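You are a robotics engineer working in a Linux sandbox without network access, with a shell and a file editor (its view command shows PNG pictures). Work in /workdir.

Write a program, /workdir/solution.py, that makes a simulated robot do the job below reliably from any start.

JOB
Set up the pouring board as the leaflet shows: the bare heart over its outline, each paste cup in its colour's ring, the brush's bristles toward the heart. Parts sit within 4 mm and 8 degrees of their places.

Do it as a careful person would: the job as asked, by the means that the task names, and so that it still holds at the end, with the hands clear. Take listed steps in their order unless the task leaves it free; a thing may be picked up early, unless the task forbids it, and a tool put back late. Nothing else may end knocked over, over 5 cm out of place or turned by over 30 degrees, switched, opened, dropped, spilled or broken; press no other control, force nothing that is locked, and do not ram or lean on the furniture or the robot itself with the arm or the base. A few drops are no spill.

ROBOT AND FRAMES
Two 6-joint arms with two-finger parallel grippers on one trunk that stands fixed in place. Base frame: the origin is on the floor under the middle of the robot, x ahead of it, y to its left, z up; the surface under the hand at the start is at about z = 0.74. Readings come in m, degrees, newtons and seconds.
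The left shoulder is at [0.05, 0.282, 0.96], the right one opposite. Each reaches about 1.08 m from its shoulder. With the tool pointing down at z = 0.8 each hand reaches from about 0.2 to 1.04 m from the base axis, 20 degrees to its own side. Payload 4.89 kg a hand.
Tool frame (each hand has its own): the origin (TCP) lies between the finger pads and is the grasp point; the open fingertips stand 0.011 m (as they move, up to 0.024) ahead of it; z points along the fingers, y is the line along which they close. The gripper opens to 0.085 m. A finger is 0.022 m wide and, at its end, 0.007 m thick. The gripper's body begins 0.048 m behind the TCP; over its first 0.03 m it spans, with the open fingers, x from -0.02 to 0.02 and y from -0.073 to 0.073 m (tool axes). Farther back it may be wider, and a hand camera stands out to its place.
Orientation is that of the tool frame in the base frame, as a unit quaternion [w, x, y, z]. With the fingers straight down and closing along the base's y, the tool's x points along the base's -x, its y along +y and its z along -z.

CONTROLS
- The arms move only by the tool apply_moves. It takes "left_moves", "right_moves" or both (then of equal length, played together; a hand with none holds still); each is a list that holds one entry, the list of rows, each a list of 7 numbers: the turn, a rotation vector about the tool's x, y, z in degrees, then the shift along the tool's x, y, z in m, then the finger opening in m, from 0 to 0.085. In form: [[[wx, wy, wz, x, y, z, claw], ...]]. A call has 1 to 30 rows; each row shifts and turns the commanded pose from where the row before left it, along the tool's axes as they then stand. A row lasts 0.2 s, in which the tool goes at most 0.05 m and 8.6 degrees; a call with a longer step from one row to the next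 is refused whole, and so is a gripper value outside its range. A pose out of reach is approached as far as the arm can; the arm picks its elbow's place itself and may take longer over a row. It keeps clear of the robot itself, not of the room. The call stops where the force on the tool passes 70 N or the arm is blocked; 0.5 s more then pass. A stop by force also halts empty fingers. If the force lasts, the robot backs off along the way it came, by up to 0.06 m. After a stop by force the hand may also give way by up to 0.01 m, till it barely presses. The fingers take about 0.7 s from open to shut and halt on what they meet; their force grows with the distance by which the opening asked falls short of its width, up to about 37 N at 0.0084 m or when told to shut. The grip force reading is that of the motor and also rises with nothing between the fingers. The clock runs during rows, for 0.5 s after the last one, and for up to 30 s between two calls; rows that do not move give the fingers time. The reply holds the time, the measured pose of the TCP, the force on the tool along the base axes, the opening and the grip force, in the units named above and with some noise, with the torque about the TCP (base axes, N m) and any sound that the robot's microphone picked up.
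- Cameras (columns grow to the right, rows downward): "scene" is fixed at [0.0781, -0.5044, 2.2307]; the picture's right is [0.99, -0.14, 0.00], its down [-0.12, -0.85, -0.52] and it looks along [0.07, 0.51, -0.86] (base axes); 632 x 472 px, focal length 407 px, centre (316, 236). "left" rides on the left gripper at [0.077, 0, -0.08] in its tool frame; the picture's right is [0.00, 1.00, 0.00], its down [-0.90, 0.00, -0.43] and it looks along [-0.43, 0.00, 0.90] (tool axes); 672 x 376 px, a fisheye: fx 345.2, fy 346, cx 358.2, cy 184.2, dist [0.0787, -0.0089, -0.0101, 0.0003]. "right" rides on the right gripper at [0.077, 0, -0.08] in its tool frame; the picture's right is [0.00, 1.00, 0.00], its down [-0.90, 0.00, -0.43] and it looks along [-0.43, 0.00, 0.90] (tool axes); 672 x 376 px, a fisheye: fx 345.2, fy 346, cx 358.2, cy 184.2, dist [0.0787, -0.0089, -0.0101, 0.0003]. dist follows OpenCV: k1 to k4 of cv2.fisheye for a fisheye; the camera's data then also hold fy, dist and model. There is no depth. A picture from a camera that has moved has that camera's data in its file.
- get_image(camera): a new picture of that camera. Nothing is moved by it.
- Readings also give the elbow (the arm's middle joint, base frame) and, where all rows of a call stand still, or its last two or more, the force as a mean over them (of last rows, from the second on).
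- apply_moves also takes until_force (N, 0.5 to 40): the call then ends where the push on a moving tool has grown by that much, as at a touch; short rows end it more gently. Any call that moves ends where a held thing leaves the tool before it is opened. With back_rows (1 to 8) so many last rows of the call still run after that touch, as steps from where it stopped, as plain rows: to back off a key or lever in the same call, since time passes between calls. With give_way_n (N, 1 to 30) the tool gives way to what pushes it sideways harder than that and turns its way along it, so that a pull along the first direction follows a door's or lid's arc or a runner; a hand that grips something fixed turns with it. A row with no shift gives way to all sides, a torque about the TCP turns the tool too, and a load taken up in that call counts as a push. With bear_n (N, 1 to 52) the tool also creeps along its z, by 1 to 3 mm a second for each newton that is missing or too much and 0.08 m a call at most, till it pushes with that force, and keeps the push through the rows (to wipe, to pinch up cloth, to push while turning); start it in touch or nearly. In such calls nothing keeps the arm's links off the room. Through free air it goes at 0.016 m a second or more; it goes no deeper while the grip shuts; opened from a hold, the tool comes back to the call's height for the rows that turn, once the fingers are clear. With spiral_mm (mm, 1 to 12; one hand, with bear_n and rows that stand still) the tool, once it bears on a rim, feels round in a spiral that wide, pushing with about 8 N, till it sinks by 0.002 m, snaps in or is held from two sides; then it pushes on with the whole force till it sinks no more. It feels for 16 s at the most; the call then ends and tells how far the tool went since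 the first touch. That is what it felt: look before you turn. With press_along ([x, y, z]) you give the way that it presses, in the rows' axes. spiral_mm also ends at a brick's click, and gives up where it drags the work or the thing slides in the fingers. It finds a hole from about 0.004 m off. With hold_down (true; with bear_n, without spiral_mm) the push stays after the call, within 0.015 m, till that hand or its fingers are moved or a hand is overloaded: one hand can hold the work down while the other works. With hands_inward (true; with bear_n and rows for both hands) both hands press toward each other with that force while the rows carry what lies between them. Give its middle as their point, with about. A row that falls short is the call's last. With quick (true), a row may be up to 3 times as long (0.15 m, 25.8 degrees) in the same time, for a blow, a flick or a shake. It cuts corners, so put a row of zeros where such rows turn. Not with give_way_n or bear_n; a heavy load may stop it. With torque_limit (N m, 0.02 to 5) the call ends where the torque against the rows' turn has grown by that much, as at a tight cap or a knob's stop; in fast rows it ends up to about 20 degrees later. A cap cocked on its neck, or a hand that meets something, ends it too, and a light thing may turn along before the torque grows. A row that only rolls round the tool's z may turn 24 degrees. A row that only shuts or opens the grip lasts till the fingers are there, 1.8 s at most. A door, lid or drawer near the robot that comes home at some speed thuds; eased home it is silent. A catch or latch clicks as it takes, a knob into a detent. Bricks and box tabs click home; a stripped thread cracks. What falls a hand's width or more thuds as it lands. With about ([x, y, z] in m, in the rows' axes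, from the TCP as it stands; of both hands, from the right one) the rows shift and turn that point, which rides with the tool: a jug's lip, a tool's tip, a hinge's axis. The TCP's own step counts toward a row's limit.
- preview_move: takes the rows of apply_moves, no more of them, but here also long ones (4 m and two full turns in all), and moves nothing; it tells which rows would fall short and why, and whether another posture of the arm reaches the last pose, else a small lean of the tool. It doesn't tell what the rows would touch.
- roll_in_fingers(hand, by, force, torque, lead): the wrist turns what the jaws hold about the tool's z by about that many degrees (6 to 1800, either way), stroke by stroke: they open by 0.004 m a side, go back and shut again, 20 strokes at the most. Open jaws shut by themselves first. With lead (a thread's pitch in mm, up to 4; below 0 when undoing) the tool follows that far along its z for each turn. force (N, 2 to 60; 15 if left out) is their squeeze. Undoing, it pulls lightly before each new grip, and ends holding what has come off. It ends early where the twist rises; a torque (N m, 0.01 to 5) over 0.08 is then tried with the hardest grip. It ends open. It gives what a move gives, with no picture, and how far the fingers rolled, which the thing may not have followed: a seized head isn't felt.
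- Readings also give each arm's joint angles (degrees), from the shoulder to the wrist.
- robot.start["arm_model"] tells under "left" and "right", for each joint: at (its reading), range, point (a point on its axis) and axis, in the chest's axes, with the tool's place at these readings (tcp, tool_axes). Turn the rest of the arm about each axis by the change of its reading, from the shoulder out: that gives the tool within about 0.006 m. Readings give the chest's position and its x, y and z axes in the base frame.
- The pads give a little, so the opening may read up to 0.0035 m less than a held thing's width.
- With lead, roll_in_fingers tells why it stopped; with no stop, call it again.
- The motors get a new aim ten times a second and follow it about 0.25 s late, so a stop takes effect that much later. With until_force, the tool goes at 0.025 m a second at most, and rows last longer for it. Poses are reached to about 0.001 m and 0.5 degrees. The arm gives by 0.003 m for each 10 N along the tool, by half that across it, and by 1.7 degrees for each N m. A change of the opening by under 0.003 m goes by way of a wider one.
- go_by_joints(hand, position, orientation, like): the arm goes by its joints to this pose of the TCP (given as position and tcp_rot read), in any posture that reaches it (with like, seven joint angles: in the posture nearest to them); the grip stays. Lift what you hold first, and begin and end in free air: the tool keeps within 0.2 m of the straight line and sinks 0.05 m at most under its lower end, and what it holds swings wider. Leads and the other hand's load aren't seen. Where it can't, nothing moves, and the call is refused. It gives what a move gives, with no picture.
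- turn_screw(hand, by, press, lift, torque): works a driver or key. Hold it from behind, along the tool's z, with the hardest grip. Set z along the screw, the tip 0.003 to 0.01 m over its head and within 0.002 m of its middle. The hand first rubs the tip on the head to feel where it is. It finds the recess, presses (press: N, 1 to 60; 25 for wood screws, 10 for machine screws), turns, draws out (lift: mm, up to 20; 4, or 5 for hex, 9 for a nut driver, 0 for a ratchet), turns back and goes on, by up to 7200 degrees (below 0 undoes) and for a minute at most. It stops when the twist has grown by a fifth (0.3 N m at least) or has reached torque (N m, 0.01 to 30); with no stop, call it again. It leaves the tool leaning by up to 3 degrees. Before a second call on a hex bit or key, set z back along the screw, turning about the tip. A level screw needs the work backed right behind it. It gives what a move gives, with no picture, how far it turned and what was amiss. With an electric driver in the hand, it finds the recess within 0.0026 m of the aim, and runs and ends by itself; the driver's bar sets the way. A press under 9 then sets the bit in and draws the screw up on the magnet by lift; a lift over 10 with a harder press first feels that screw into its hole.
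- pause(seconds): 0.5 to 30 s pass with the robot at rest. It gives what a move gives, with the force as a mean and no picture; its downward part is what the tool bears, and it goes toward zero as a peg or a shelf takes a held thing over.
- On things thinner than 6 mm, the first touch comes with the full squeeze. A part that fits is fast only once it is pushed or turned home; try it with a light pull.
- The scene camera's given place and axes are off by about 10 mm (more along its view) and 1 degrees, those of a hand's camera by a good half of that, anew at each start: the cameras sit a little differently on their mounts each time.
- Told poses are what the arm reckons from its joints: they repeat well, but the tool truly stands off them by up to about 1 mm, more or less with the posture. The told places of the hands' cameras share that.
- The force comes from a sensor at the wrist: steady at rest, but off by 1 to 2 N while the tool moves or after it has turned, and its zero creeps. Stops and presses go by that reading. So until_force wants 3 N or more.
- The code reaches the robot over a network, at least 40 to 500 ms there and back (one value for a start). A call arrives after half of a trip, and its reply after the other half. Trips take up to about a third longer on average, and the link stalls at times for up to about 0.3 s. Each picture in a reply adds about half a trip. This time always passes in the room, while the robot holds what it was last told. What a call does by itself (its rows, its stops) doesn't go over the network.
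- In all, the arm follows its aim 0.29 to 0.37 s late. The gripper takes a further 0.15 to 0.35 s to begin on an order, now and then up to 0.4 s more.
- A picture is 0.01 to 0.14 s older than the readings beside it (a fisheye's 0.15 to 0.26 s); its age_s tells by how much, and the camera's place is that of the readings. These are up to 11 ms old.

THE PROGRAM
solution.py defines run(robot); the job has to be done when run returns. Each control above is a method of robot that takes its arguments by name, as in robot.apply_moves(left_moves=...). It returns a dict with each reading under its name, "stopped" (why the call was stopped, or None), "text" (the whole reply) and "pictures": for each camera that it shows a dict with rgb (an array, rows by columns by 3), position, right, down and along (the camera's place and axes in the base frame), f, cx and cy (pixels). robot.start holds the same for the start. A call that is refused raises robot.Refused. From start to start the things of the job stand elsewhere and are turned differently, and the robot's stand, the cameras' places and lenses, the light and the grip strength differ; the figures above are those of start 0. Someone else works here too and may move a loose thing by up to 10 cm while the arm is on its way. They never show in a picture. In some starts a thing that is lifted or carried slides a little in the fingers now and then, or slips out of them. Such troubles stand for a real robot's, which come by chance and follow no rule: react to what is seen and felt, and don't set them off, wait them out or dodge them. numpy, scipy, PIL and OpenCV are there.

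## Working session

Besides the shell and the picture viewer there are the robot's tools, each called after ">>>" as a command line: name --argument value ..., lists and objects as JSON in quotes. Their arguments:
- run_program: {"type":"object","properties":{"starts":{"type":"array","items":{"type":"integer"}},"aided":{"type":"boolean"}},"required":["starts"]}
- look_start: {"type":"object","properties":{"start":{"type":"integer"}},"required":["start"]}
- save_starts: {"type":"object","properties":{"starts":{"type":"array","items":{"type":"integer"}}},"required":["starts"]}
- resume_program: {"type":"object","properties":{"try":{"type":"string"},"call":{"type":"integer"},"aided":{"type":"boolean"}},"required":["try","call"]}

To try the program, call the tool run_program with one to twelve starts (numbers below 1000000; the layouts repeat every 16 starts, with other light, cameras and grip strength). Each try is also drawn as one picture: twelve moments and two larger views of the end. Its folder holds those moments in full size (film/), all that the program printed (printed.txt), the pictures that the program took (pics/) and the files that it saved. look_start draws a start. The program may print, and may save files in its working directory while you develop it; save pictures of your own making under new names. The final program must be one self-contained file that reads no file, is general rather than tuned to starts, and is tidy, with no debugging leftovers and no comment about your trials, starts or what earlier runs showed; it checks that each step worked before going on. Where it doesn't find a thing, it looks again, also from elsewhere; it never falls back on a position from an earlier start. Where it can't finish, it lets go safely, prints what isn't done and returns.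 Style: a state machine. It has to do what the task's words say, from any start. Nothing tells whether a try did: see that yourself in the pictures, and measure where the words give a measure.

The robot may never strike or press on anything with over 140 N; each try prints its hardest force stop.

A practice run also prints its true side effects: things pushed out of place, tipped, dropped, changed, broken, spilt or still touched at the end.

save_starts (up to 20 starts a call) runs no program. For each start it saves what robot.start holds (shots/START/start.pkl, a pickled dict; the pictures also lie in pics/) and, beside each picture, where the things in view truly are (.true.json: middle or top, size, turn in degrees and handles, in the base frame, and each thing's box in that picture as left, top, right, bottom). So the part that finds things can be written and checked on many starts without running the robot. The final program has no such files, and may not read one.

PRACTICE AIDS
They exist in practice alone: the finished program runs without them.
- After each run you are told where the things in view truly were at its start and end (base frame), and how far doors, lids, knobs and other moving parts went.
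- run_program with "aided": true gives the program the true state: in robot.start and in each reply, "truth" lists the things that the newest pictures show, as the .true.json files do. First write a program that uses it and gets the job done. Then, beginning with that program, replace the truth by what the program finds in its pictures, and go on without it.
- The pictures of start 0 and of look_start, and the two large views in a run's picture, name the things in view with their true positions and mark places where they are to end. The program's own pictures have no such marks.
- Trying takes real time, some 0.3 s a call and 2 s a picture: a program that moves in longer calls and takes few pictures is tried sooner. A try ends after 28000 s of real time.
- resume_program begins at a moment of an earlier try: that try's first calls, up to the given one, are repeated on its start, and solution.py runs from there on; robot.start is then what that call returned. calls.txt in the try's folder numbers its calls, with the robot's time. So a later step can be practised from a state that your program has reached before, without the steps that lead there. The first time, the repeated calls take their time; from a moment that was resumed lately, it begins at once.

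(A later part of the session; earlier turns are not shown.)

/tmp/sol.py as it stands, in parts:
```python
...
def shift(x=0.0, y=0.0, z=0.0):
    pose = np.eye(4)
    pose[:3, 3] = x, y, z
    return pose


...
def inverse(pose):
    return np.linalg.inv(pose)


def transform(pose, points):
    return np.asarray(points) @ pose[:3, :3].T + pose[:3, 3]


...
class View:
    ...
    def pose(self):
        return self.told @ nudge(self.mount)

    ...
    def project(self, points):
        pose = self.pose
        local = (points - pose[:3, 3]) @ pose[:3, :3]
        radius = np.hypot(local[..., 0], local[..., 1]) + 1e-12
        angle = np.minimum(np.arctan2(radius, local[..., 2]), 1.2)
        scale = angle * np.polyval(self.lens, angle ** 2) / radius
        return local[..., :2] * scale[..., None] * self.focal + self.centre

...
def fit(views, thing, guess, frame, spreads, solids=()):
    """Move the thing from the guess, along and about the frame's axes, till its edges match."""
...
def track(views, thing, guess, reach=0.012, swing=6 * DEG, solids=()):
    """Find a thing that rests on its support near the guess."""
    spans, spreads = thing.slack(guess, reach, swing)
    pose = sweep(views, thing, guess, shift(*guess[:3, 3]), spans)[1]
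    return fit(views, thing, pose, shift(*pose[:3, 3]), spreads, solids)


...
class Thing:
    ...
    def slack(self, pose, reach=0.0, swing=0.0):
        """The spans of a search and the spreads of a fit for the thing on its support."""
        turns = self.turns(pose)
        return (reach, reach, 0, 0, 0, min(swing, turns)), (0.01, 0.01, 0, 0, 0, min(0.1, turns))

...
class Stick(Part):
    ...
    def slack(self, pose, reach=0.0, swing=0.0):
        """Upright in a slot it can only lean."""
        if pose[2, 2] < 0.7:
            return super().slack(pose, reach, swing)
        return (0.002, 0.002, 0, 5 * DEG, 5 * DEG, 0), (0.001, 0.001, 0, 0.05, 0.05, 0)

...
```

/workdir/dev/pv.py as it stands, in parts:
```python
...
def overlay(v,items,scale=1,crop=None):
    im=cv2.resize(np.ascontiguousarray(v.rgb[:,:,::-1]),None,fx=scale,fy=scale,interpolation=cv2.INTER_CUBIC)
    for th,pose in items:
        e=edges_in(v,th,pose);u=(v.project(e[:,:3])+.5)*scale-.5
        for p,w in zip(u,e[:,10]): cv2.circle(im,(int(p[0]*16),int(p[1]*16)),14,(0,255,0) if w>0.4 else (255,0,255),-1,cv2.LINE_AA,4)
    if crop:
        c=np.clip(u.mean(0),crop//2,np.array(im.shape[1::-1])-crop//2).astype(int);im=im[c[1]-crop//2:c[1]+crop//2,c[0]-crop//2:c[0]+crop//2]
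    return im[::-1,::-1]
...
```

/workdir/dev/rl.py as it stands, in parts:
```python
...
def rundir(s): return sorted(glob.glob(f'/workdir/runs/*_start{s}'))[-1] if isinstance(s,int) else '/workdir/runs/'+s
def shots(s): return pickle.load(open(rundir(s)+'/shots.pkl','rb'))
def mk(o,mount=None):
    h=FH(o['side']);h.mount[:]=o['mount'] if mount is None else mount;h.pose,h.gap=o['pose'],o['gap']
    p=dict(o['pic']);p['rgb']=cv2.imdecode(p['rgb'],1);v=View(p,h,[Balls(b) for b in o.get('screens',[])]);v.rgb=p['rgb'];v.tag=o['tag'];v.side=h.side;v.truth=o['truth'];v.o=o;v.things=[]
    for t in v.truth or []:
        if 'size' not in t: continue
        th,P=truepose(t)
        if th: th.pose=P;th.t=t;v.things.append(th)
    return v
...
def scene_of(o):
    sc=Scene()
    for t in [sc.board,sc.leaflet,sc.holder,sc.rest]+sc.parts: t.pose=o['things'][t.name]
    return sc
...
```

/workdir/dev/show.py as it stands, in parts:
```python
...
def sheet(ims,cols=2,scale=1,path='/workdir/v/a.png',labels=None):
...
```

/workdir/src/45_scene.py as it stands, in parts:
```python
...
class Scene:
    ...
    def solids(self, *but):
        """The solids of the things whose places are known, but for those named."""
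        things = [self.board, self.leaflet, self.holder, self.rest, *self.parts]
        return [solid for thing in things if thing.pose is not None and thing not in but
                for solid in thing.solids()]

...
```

>>> run_program --starts '[102,103,104,105]' --aided true

```text
start 102: the program ran to its end; ended at 552 s after 219 calls; force stops 0; side effects: none; picture: runs/018_start102/film.png
truly, at the start (base frame, m): pouring board middle [0.73, 0.109, 0.761], turned -91.0 degrees; small riser cup middle [0.53, 0.097, 0.76], turned -122.0 degrees; small riser cup middle [0.738, -0.213, 0.76], turned 13.0 degrees; small riser cup middle [0.823, -0.155, 0.76], turned -127.0 degrees; small riser cup middle [0.697, -0.123, 0.76], turned -141.0 degrees; bare plywood heart middle [0.752, 0.404, 0.775], turned -88.0 degrees; red paste cup middle [0.459, -0.071, 0.768], turned 131.0 degrees; gold paste cup middle [0.764, -0.302, 0.768], turned -125.0 degrees; silver paste cup middle [0.575, -0.156, 0.768], turned 83.0 degrees; alcohol dropper middle [0.919, -0.148, 0.789], turned -140.0 degrees; dabbing brush middle [0.531, 0.426, 0.768], turned -101.0 degrees; upright stir stick middle [0.547, 0.337, 0.809], turned -101.0 degrees; brush holder middle [0.54, 0.404, 0.76], turned -101.0 degrees; board rest middle [0.757, 0.405, 0.756], turned -96.0 degrees; purple heart paperweight middle [0.623, -0.455, 0.748], turned -80.0 degrees; pendant box middle [0.745, -0.455, 0.748], turned -97.0 degrees
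truly, at the end (base frame, m): pouring board middle [0.73, 0.109, 0.761], turned -91.0 degrees; small riser cup middle [0.592, 0.228, 0.762], turned 102.0 degrees; small riser cup middle [0.728, -0.099, 0.76], turned 7.0 degrees; small riser cup middle [0.801, -0.026, 0.786], turned -119.0 degrees; small riser cup middle [0.728, -0.024, 0.779], turned -129.0 degrees; bare plywood heart middle [0.752, 0.404, 0.775], turned -88.0 degrees; red paste cup middle [0.626, 0.041, 0.777], turned 173.0 degrees; silver paste cup middle [0.46, 0.328, 0.763], turned 53.0 degrees; alcohol dropper middle [0.919, -0.148, 0.789], turned -140.0 degrees; dabbing brush middle [0.531, 0.426, 0.768], turned -101.0 degrees; upright stir stick middle [0.538, 0.148, 0.741], turned -2.0 degrees; brush holder middle [0.54, 0.404, 0.76], turned -101.0 degrees; pink mailer left front ear middle [0.566, -0.623, 0.741], turned to -0.0 degrees (shut 90.0, open 0.0); purple heart paperweight middle [0.623, -0.455, 0.748], turned -80.0 degrees; pink mailer left inner wall middle [0.645, -0.549, 0.741], turned to -0.0 degrees (shut 90.0, open 0.0); pink mailer left wall top middle [0.645, -0.58, 0.741], turned to -0.0 degrees (shut 90.0, open 0.0)
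truly, parts that move: pink mailer left front ear turns from 90 (shut) to 0 (open) degrees: -0 at the start, -0 to -0 on the way, -0 at the end; pink mailer left inner wall turns from 90 (shut) to 0 (open) degrees: -0 at the start, -0 to -0 on the way, -0 at the end; pink mailer left wall top turns from 90 (shut) to 0 (open) degrees: -0 at the start, -0 to -0 on the way, -0 at the end; pink mailer left outer wall turns from 90 (shut) to 0 (open) degrees: -0 at the start, -0 to -0 on the way, -0 at the end
APPROACH: the silver paste cup is not where it was
No way is left to move the gold paste cup.
No way is left to move the dropper.
No way is left to move the brush.
The pouring board is set up.

start 103: the program ran to its end; ended at 756 s after 339 calls; force stops 0; side effects: none; picture: runs/018_start103/film.png
truly, at the start (base frame, m): pouring board middle [0.753, 0.132, 0.761], turned 12.0 degrees; small riser cup middle [0.506, -0.134, 0.76], turned 50.0 degrees; small riser cup middle [0.664, -0.076, 0.76], turned 72.0 degrees; small riser cup middle [1.069, -0.183, 0.76], turned -46.0 degrees; small riser cup middle [0.843, -0.259, 0.76], turned 175.0 degrees; bare plywood heart middle [0.865, 0.44, 0.775], turned -85.0 degrees; red paste cup middle [0.714, -0.225, 0.768], turned 161.0 degrees; gold paste cup middle [0.931, -0.253, 0.768], turned -145.0 degrees; silver paste cup middle [0.892, -0.149, 0.768], turned -83.0 degrees; alcohol dropper middle [0.827, -0.129, 0.789], turned -77.0 degrees; dabbing brush middle [0.612, 0.419, 0.768], turned -110.0 degrees; upright stir stick middle [0.613, 0.329, 0.809], turned -110.0 degrees; purple heart paperweight middle [0.723, -0.455, 0.748], turned -80.0 degrees; brush holder middle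 [0.617, 0.396, 0.76], turned -110.0 degrees; pendant box middle [0.845, -0.455, 0.748], turned -97.0 degrees; pink mailer left inner wall middle [0.745, -0.549, 0.741], turned to -0.0 degrees (shut 90.0, open 0.0)
truly, at the end (base frame, m): pouring board middle [0.753, 0.132, 0.761], turned 12.0 degrees; small riser cup middle [0.608, 0.05, 0.774], turned 43.0 degrees; small riser cup middle [0.686, -0.038, 0.76], turned 103.0 degrees; small riser cup middle [0.733, 0.032, 0.774], turned -10.0 degrees; small riser cup middle [0.741, -0.047, 0.76], turned -144.0 degrees; bare plywood heart middle [0.865, 0.44, 0.775], turned -85.0 degrees; red paste cup middle [0.808, -0.157, 0.763], turned 14.0 degrees; gold paste cup middle [0.931, -0.253, 0.768], turned -145.0 degrees; silver paste cup middle [0.88, -0.088, 0.768], turned -79.0 degrees; alcohol dropper middle [0.837, -0.126, 0.789], turned -75.0 degrees; dabbing brush middle [0.624, 0.211, 0.758], turned -20.0 degrees; upright stir stick middle [0.768, 0.12, 0.758], turned 50.0 degrees; brush holder middle [0.617, 0.395, 0.76], turned -111.0 degrees; pink mailer left front ear middle [0.666, -0.623, 0.741], turned to -0.0 degrees (shut 90.0, open 0.0)
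truly, parts that move: pink mailer left inner wall turns from 90 (shut) to 0 (open) degrees: -0 at the start, -0 to -0 on the way, -0 at the end; pink mailer left front ear turns from 90 (shut) to 0 (open) degrees: -0 at the start, -0 to -0 on the way, -0 at the end; pink mailer left wall top turns from 90 (shut) to 0 (open) degrees: -0 at the start, -0 to -0 on the way, -0 at the end; pink mailer left back ear turns from 90 (shut) to 0 (open) degrees: 0 at the start, 0 to 0 on the way, 0 at the end; pink mailer left outer wall turns from 90 (shut) to 0 (open) degrees: -0 at the start, -0 to -0 on the way, -0 at the end; pink mailer left lid wing turns from 90 (shut) to 0 (open) degrees: 0 at the start, 0 to 0 on the way, 0 at the end
APPROACH: the gold paste cup is not where it was
APPROACH: the gold paste cup is not where it was
APPROACH: the gold paste cup is not where it was
APPROACH: the gold paste cup is not where it was
APPROACH: the gold paste cup is not where it was
APPROACH: the gold paste cup is not where it was
APPROACH: the gold paste cup is not where it was
No way is left to move the gold paste cup.
No way is left to move the dropper.
The pouring board is set up.

start 104: the program ran to its end; ended at 590 s after 200 calls; force stops 0; side effects: none; picture: runs/018_start104/film.png
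truly, at the start (base frame, m): pouring board middle [0.706, 0.166, 0.761], turned -91.0 degrees; small riser cup middle [0.513, 0.176, 0.76], turned 166.0 degrees; small riser cup middle [0.508, -0.152, 0.76], turned -6.0 degrees; small riser cup middle [0.75, -0.076, 0.76], turned 89.0 degrees; small riser cup middle [0.704, -0.192, 0.76], turned -91.0 degrees; bare plywood heart middle [0.757, 0.484, 0.775], turned -83.0 degrees; red paste cup middle [0.787, -0.161, 0.768], turned 61.0 degrees; gold paste cup middle [0.596, -0.177, 0.768], turned -56.0 degrees; silver paste cup middle [0.512, 0.043, 0.768], turned 14.0 degrees; alcohol dropper middle [0.928, -0.116, 0.789], turned -67.0 degrees; dabbing brush middle [0.471, 0.395, 0.768], turned -76.0 degrees; upright stir stick middle [0.523, 0.321, 0.809], turned -76.0 degrees; pendant box middle [0.695, -0.405, 0.748], turned -97.0 degrees; board rest middle [0.762, 0.485, 0.756], turned -91.0 degrees; purple heart paperweight middle [0.573, -0.405, 0.748], turned -80.0 degrees; pouring leaflet middle [0.943, 0.146, 0.873], turned -89.0 degrees
truly, at the end (base frame, m): pouring board middle [0.706, 0.166, 0.761], turned -91.0 degrees; small riser cup middle [0.545, 0.184, 0.76], turned 167.0 degrees; small riser cup middle [0.657, 0.166, 0.774], turned 15.0 degrees; small riser cup middle [0.748, 0.103, 0.786], turned 97.0 degrees; small riser cup middle [0.645, 0.085, 0.774], turned -81.0 degrees; bare plywood heart middle [0.757, 0.484, 0.775], turned -83.0 degrees; red paste cup middle [0.787, -0.162, 0.768], turned 61.0 degrees; gold paste cup middle [0.694, -0.068, 0.768], turned -45.0 degrees; silver paste cup middle [0.512, 0.043, 0.768], turned 14.0 degrees; alcohol dropper middle [0.807, -0.119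, 0.756], turned -78.0 degrees; dabbing brush middle [0.472, 0.395, 0.768], turned -76.0 degrees; upright stir stick middle [0.485, 0.152, 0.741], turned -162.0 degrees; pink mailer left front ear middle [0.516, -0.573, 0.741], turned to -0.0 degrees (shut 90.0, open 0.0); brush holder middle [0.489, 0.379, 0.76], turned -76.0 degrees; pink mailer left wall top middle [0.595, -0.53, 0.741], turned to -0.0 degrees (shut 90.0, open 0.0); pink mailer left inner wall middle [0.595, -0.499, 0.741], turned to -0.0 degrees (shut 90.0, open 0.0)
truly, parts that move: pink mailer left front ear turns from 90 (shut) to 0 (open) degrees: -0 at the start, -0 to -0 on the way, -0 at the end; pink mailer left wall top turns from 90 (shut) to 0 (open) degrees: -0 at the start, -0 to -0 on the way, -0 at the end; pink mailer left inner wall turns from 90 (shut) to 0 (open) degrees: -0 at the start, -0 to -0 on the way, -0 at the end; pink mailer left outer wall turns from 90 (shut) to 0 (open) degrees: -0 at the start, -0 to -0 on the way, -0 at the end
No way is left to move the silver paste cup.
No way is left to move the red paste cup.
No way is left to move the brush.
The pouring board is set up.

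start 105: the program ran to its end; ended at 457 s after 201 calls; force stops 0; side effects: none; picture: runs/018_start105/film.png
truly, at the start (base frame, m): pouring board middle [0.775, 0.16, 0.761], turned -90.0 degrees; small riser cup middle [0.577, 0.111, 0.76], turned -171.0 degrees; small riser cup middle [0.559, -0.031, 0.76], turned 158.0 degrees; small riser cup middle [0.583, -0.154, 0.76], turned -95.0 degrees; small riser cup middle [0.904, -0.102, 0.76], turned 125.0 degrees; bare plywood heart middle [0.821, 0.469, 0.775], turned -80.0 degrees; red paste cup middle [0.787, -0.117, 0.768], turned -126.0 degrees; gold paste cup middle [0.703, -0.184, 0.768], turned -180.0 degrees; silver paste cup middle [1.078, -0.16, 0.768], turned -143.0 degrees; alcohol dropper middle [0.812, -0.207, 0.789], turned -20.0 degrees; dabbing brush middle [0.52, 0.366, 0.768], turned -78.0 degrees; upright stir stick middle [0.569, 0.29, 0.809], turned -78.0 degrees; purple heart paperweight middle [0.673, -0.405, 0.748], turned -80.0 degrees; pendant box middle [0.795, -0.405, 0.748], turned -97.0 degrees; pink mailer left inner wall middle [0.695, -0.499, 0.741], turned to -0.0 degrees (shut 90.0, open 0.0); brush holder middle [0.537, 0.349, 0.76], turned -78.0 degrees
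truly, at the end (base frame, m): pouring board middle [0.775, 0.16, 0.761], turned -90.0 degrees; small riser cup middle [0.582, 0.168, 0.76], turned -162.0 degrees; small riser cup middle [0.678, 0.12, 0.774], turned -175.0 degrees; small riser cup middle [0.637, 0.164, 0.767], turned -58.0 degrees; small riser cup middle [0.855, 0.055, 0.786], turned 132.0 degrees; bare plywood heart middle [0.821, 0.469, 0.775], turned -80.0 degrees; red paste cup middle [0.787, -0.117, 0.768], turned -126.0 degrees; gold paste cup middle [0.703, -0.184, 0.768], turned -180.0 degrees; silver paste cup middle [0.908, -0.037, 0.768], turned -119.0 degrees; dabbing brush middle [0.52, 0.366, 0.768], turned -78.0 degrees; upright stir stick middle [0.567, -0.051, 0.741], turned 16.0 degrees; pink mailer left front ear middle [0.616, -0.573, 0.741], turned to -0.0 degrees (shut 90.0, open 0.0); brush holder middle [0.537, 0.349, 0.76], turned -78.0 degrees; pink mailer front wall middle [0.615, -0.68, 0.741], turned to 0.0 degrees (shut 90.0, open 0.0); purple heart paperweight middle [0.673, -0.405, 0.748], turned -80.0 degrees; pink mailer left wall top middle [0.695, -0.53, 0.741], turned to -0.0 degrees (shut 90.0, open 0.0)
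truly, parts that move: pink mailer left inner wall turns from 90 (shut) to 0 (open) degrees: -0 at the start, -0 to -0 on the way, -0 at the end; pink mailer left front ear turns from 90 (shut) to 0 (open) degrees: -0 at the start, -0 to -0 on the way, -0 at the end; pink mailer front wall turns from 90 (shut) to 0 (open) degrees: 0 at the start, 0 to 0 on the way, 0 at the end; pink mailer left wall top turns from 90 (shut) to 0 (open) degrees: -0 at the start, -0 to -0 on the way, -0 at the end; pink mailer left back ear turns from 90 (shut) to 0 (open) degrees: 0 at the start, 0 to 0 on the way, 0 at the end
No way is left to move the gold paste cup.
No way is left to move the red paste cup.
No way is left to move the brush.
The pouring board is set up.
```

```bash
cd /workdir/runs; grep -H DROP 018*/log.txt | cut -c5-170; grep -A3 "gold" 018_start103/log.txt | cut -c1-220 | head -20; grep "!!" 018_start102/log.txt | cut -c1-200
```

```text
start102/log.txt:DROP riser cup 2 from [0.637 0.171 0.784] to [0.598, 0.112, 0.77] tilt 74 [0.734, 0.806] dist 71
start102/log.txt:DROP riser cup 1 from [0.741 0.042 0.815] to [0.718, -0.026, 0.782] tilt 20 [0.75, 0.813] dist 72
start102/log.txt:DROP riser cup 4 from [0.784 0.045 0.799] to [0.801, -0.026, 0.786] tilt 0 [0.766, 0.806] dist 73
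start102/log.txt:DROP riser cup 3 from [0.721 0.011 0.814] to [0.728, -0.099, 0.76] tilt 0 [0.74, 0.78] dist 110
start102/log.txt:DROP silver paste cup from [0.725 0.031 0.815] to [0.46, 0.328, 0.763] tilt 82 [0.721, 0.805] dist 398
start102/log.txt:DROP red paste cup from [0.666 0.111 0.798] to [0.626, 0.041, 0.777] tilt 82 [0.735, 0.819] dist 80
start102/log.txt:DROP stir stick from [0.55  0.167 0.807] to [0.538, 0.148, 0.741] tilt 90 [0.74, 0.742] dist 22
start103/log.txt:DROP riser cup 1 from [0.657 0.052 0.785] to [0.662, -0.028, 0.767] tilt 19 [0.738, 0.797] dist 80
start103/log.txt:DROP riser cup 2 from [0.644 0.064 0.784] to [0.612, 0.017, 0.774] tilt 0 [0.754, 0.794] dist 56
start103/log.txt:DROP riser cup 3 from [0.686 0.026 0.834] to [0.713, -0.035, 0.76] tilt 0 [0.74, 0.78] dist 67
start103/log.txt:DROP riser cup 4 from [0.692 0.044 0.813] to [0.733, 0.032, 0.774] tilt 0 [0.754, 0.794] dist 43
start103/log.txt:DROP silver paste cup from [0.847 0.017 0.8  ] to [0.88, -0.088, 0.768] tilt 0 [0.74, 0.797] dist 110
start103/log.txt:DROP red paste cup from [0.674 0.057 0.814] to [0.808, -0.157, 0.763] tilt 82 [0.725, 0.802] dist 253
start103/log.txt:DROP brush from [0.656 0.177 0.881] to [0.624, 0.211, 0.758] tilt 18 [0.753, 0.762] dist 47
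start103/log.txt:DROP stir stick from [0.798 0.149 0.792] to [0.768, 0.12, 0.758] tilt 93 [0.754, 0.762] dist 42
start104/log.txt:DROP riser cup 1 from [0.646 0.204 0.784] to [0.545, 0.184, 0.76] tilt 0 [0.74, 0.78] dist 103
start104/log.txt:DROP riser cup 2 from [0.744 0.156 0.8  ] to [0.748, 0.103, 0.786] tilt 0 [0.766, 0.806] dist 53
start104/log.txt:DROP riser cup 3 from [0.625 0.144 0.814] to [0.645, 0.085, 0.774] tilt 0 [0.754, 0.794] dist 63
start104/log.txt:DROP riser cup 4 from [0.672 0.198 0.833] to [0.657, 0.166, 0.774] tilt 0 [0.754, 0.794] dist 35
start104/log.txt:DROP gold paste cup from [ 0.733 -0.02   0.799] to [0.694, -0.068, 0.768] tilt 0 [0.74, 0.797] dist 62
start104/log.txt:DROP dropper from [0.71  0.03  0.799] to [0.807, -0.119, 0.756] tilt 90 [0.735, 0.778] dist 178
start104/log.txt:DROP stir stick from [0.486 0.176 0.793] to [0.485, 0.152, 0.741] tilt 90 [0.74, 0.742] dist 24
start105/log.txt:DROP riser cup 1 from [0.639 0.196 0.784] to [0.582, 0.168, 0.76] tilt 0 [0.74, 0.78] dist 63
start105/log.txt:DROP riser cup 2 from [0.722 0.173 0.799] to [0.678, 0.12, 0.774] tilt 0 [0.754, 0.794] dist 69
start105/log.txt:DROP riser cup 3 from [0.832 0.126 0.799] to [0.855, 0.055, 0.786] tilt 0 [0.766, 0.806] dist 75
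start105/log.txt:DROP riser cup 4 from [0.666 0.192 0.813] to [0.637, 0.164, 0.767] tilt 19 [0.737, 0.798] dist 40
start105/log.txt:DROP silver paste cup from [ 0.844 -0.011  0.814] to [0.908, -0.037, 0.768] tilt 0 [0.74, 0.797] dist 69
start105/log.txt:DROP dropper from [ 0.794 -0.09   0.834] to [0.841, -0.228, 0.756] tilt 90 [0.733, 0.78] dist 146
start105/log.txt:DROP stir stick from [ 0.577 -0.018  0.792] to [0.567, -0.051, 0.741] tilt 90 [0.74, 0.742] dist 34
plan c162 v46 t400 cpu1 gold paste cup right lean 42,42 cost 1.1  from [ 0.93  -0.253  0.74 ]
!! approach c173 v49 Trouble('the gold paste cup is not where it was') 0.93/1.00/2.8mm/0.0 0.94/1.00/0.5mm/0.0 0.75/0.89/15.3mm/0.0 err [-4.  -0.1  0.5] tilt 0.0/0
recover c174 v49 t427 cpu0 
search c179 v51 t435 cpu1 2 views
plan c179 v51 t435 cpu1 gold paste cup right lean 42,42 cost 1.0  from [ 0.93  -0.253  0.74 ]
!! approach c188 v54 Trouble('the gold paste cup is not where it was') 0.94/1.00/2.8mm/0.0 0.91/1.00/1.1mm/0.0 0.72/0.89/16.6mm/0.0 err [-3.8  0.2  0.5] tilt 0.0/0
recover c189 v54 t454 cpu0 
search c194 v56 t463 cpu1 2 views
plan c194 v56 t463 cpu1 gold paste cup right lean 42,42 cost 1.0  from [ 0.93  -0.253  0.74 ]
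!! approach c203 v59 Trouble('the gold paste cup is not where it was') 0.92/1.00/3.2mm/0.0 0.89/1.00/1.4mm/0.0 0.63/0.86/18.6mm/0.0 err [-4.2 -0.1  0.5] tilt 0.0/0
recover c204 v59 t482 cpu0 
search c209 v61 t490 cpu1 2 views
plan c209 v61 t490 cpu1 gold paste cup right lean 42,42 cost 1.0  from [ 0.93  -0.253  0.74 ]
!! approach c218 v64 Trouble('the gold paste cup is not where it was') 0.92/1.00/3.1mm/0.0 0.90/1.00/1.0mm/0.0 0.70/0.86/17.9mm/0.0 err [-3.9 -0.1  0.5] tilt 0.0/0
recover c219 v64 t509 cpu0 
search c224 v66 t517 cpu1 2 views
plan c224 v66 t517 cpu1 gold paste cup right lean 42,42 cost 1.0  from [ 0.93  -0.253  0.74 ]
!! approach c233 v69 Trouble('the gold paste cup is not where it was') 0.91/1.00/3.3mm/0.0 0.91/1.00/0.7mm/0.0 0.75/0.86/17.9mm/0.0 err [-4.1  0.1  0.5] tilt 0.0/0
recover c234 v69 t537 cpu0 
search c239 v71 t545 cpu1 2 views
!! approach c140 v42 Trouble('the silver paste cup is not where it was') 0.97/1.00/1.2mm/0.0 0.07/1.00/10.3mm/0.0 err [-45.   36.2   0.5] tilt 0.0/0
```

```bash
cd /workdir/dev; cat > p2.py <<'E'
from rl import *
O=shots(103);ims=[]
for i in (46,47,48):
    v=mk(O[i]);sc=scene_of(O[i]);p=sc.cups[1];sol=sc.solids(p)
    s=track([v],p,p.pose,solids=sol);f=fit([v],p,p.pose,shift(*p.pose[:3,3]),p.slack(p.pose)[1],sol)
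    print(i,transform(inverse(p.pose),v.eye),(s.pose-p.pose)[:3,3],s.support,s.seen,'|',(f.pose-p.pose)[:3,3],f.support,f.seen)
    ims+=[overlay(v,[(p,p.pose)]),overlay(v,[(p,s.pose)])]
sheet(ims[2:],2,1)
E
python p2.py
```

```text
46 [-0.157 -0.039  0.117] [-0.003 -0.     0.   ] 0.9288264183283792 1.000000017361111 | [-0.003 -0.     0.   ] 0.928575758594356 1.000000017361111
47 [-0.128 -0.032  0.084] [-0.  0.  0.] 0.9352744246830552 1.000000017361111 | [-0.  0.  0.] 0.9352744246830552 1.000000017361111
48 [-0.108 -0.026  0.062] [-0.013 -0.008  0.   ] 0.7478210487513316 0.8900523734729494 | [-0.002 -0.     0.   ] 0.6174526600765974 1.000000017452007
```

View /workdir/v/a.png

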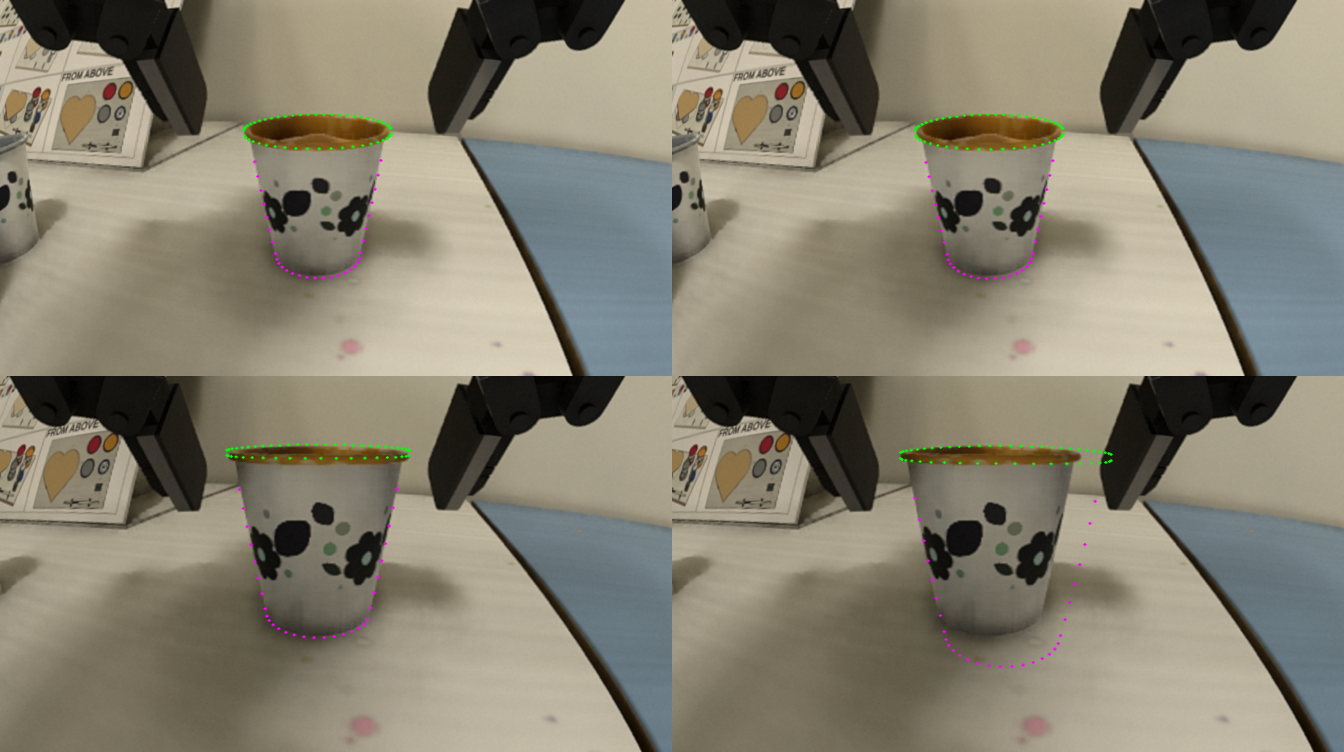

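```bash
cd /workdir/dev; cat > f0.py <<'E'
from rl import *
import re
def drops(pat='018*'):
    out=[]
    for d in sorted(glob.glob('/workdir/runs/'+pat)):
        d=os.path.basename(d);O=shots(d);L=[l for l in open(rundir(d)+'/log.txt') if l.startswith('DROP') and ' to ' in l]
        for l in L:
            m=re.match(r'DROP (.*) from \[(.*?)\] to (\[.*?\]) tilt (\d+)',l);n=m[1]
            I=[i for i,o in enumerate(O) if o['tag']=='carry '+n]
            out.append(dict(run=d,name=n,idx=I,centre=np.array(eval(m[3])),tilt=int(m[4]),at=np.array(m[2].split(),float),O=[O[i] for i in I]))
    return out
import os
def crop(v,c,r=55,s=2.5,items=()):
    im=overlay(v,items,s)[::-1,::-1];u=(v.project(c)*s).astype(int);R=int(r*s)
    im=cv2.copyMakeBorder(im,R,R,R,R,0);u=np.clip(u,0,np.array(im.shape[1::-1])-2*R)
    return im[u[1]:u[1]+2*R,u[0]:u[0]+2*R][::-1,::-1]
if __name__=='__main__':
    D=[d for d in drops() if d['tilt']>5 and 'stick' not in d['name']];ims=[];lab=[]
    for d in D:
        for k in range(3):
            ims.append(crop(mk(d['O'][min(k,len(d['O'])-1)]),d['centre'],55,2));lab.append(f"{d['run'][-3:]} {d['name'][:5]} {d['tilt']}")
    sheet(ims,6,1,labels=lab)
E
python f0.py
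```

```text
(no output)
```

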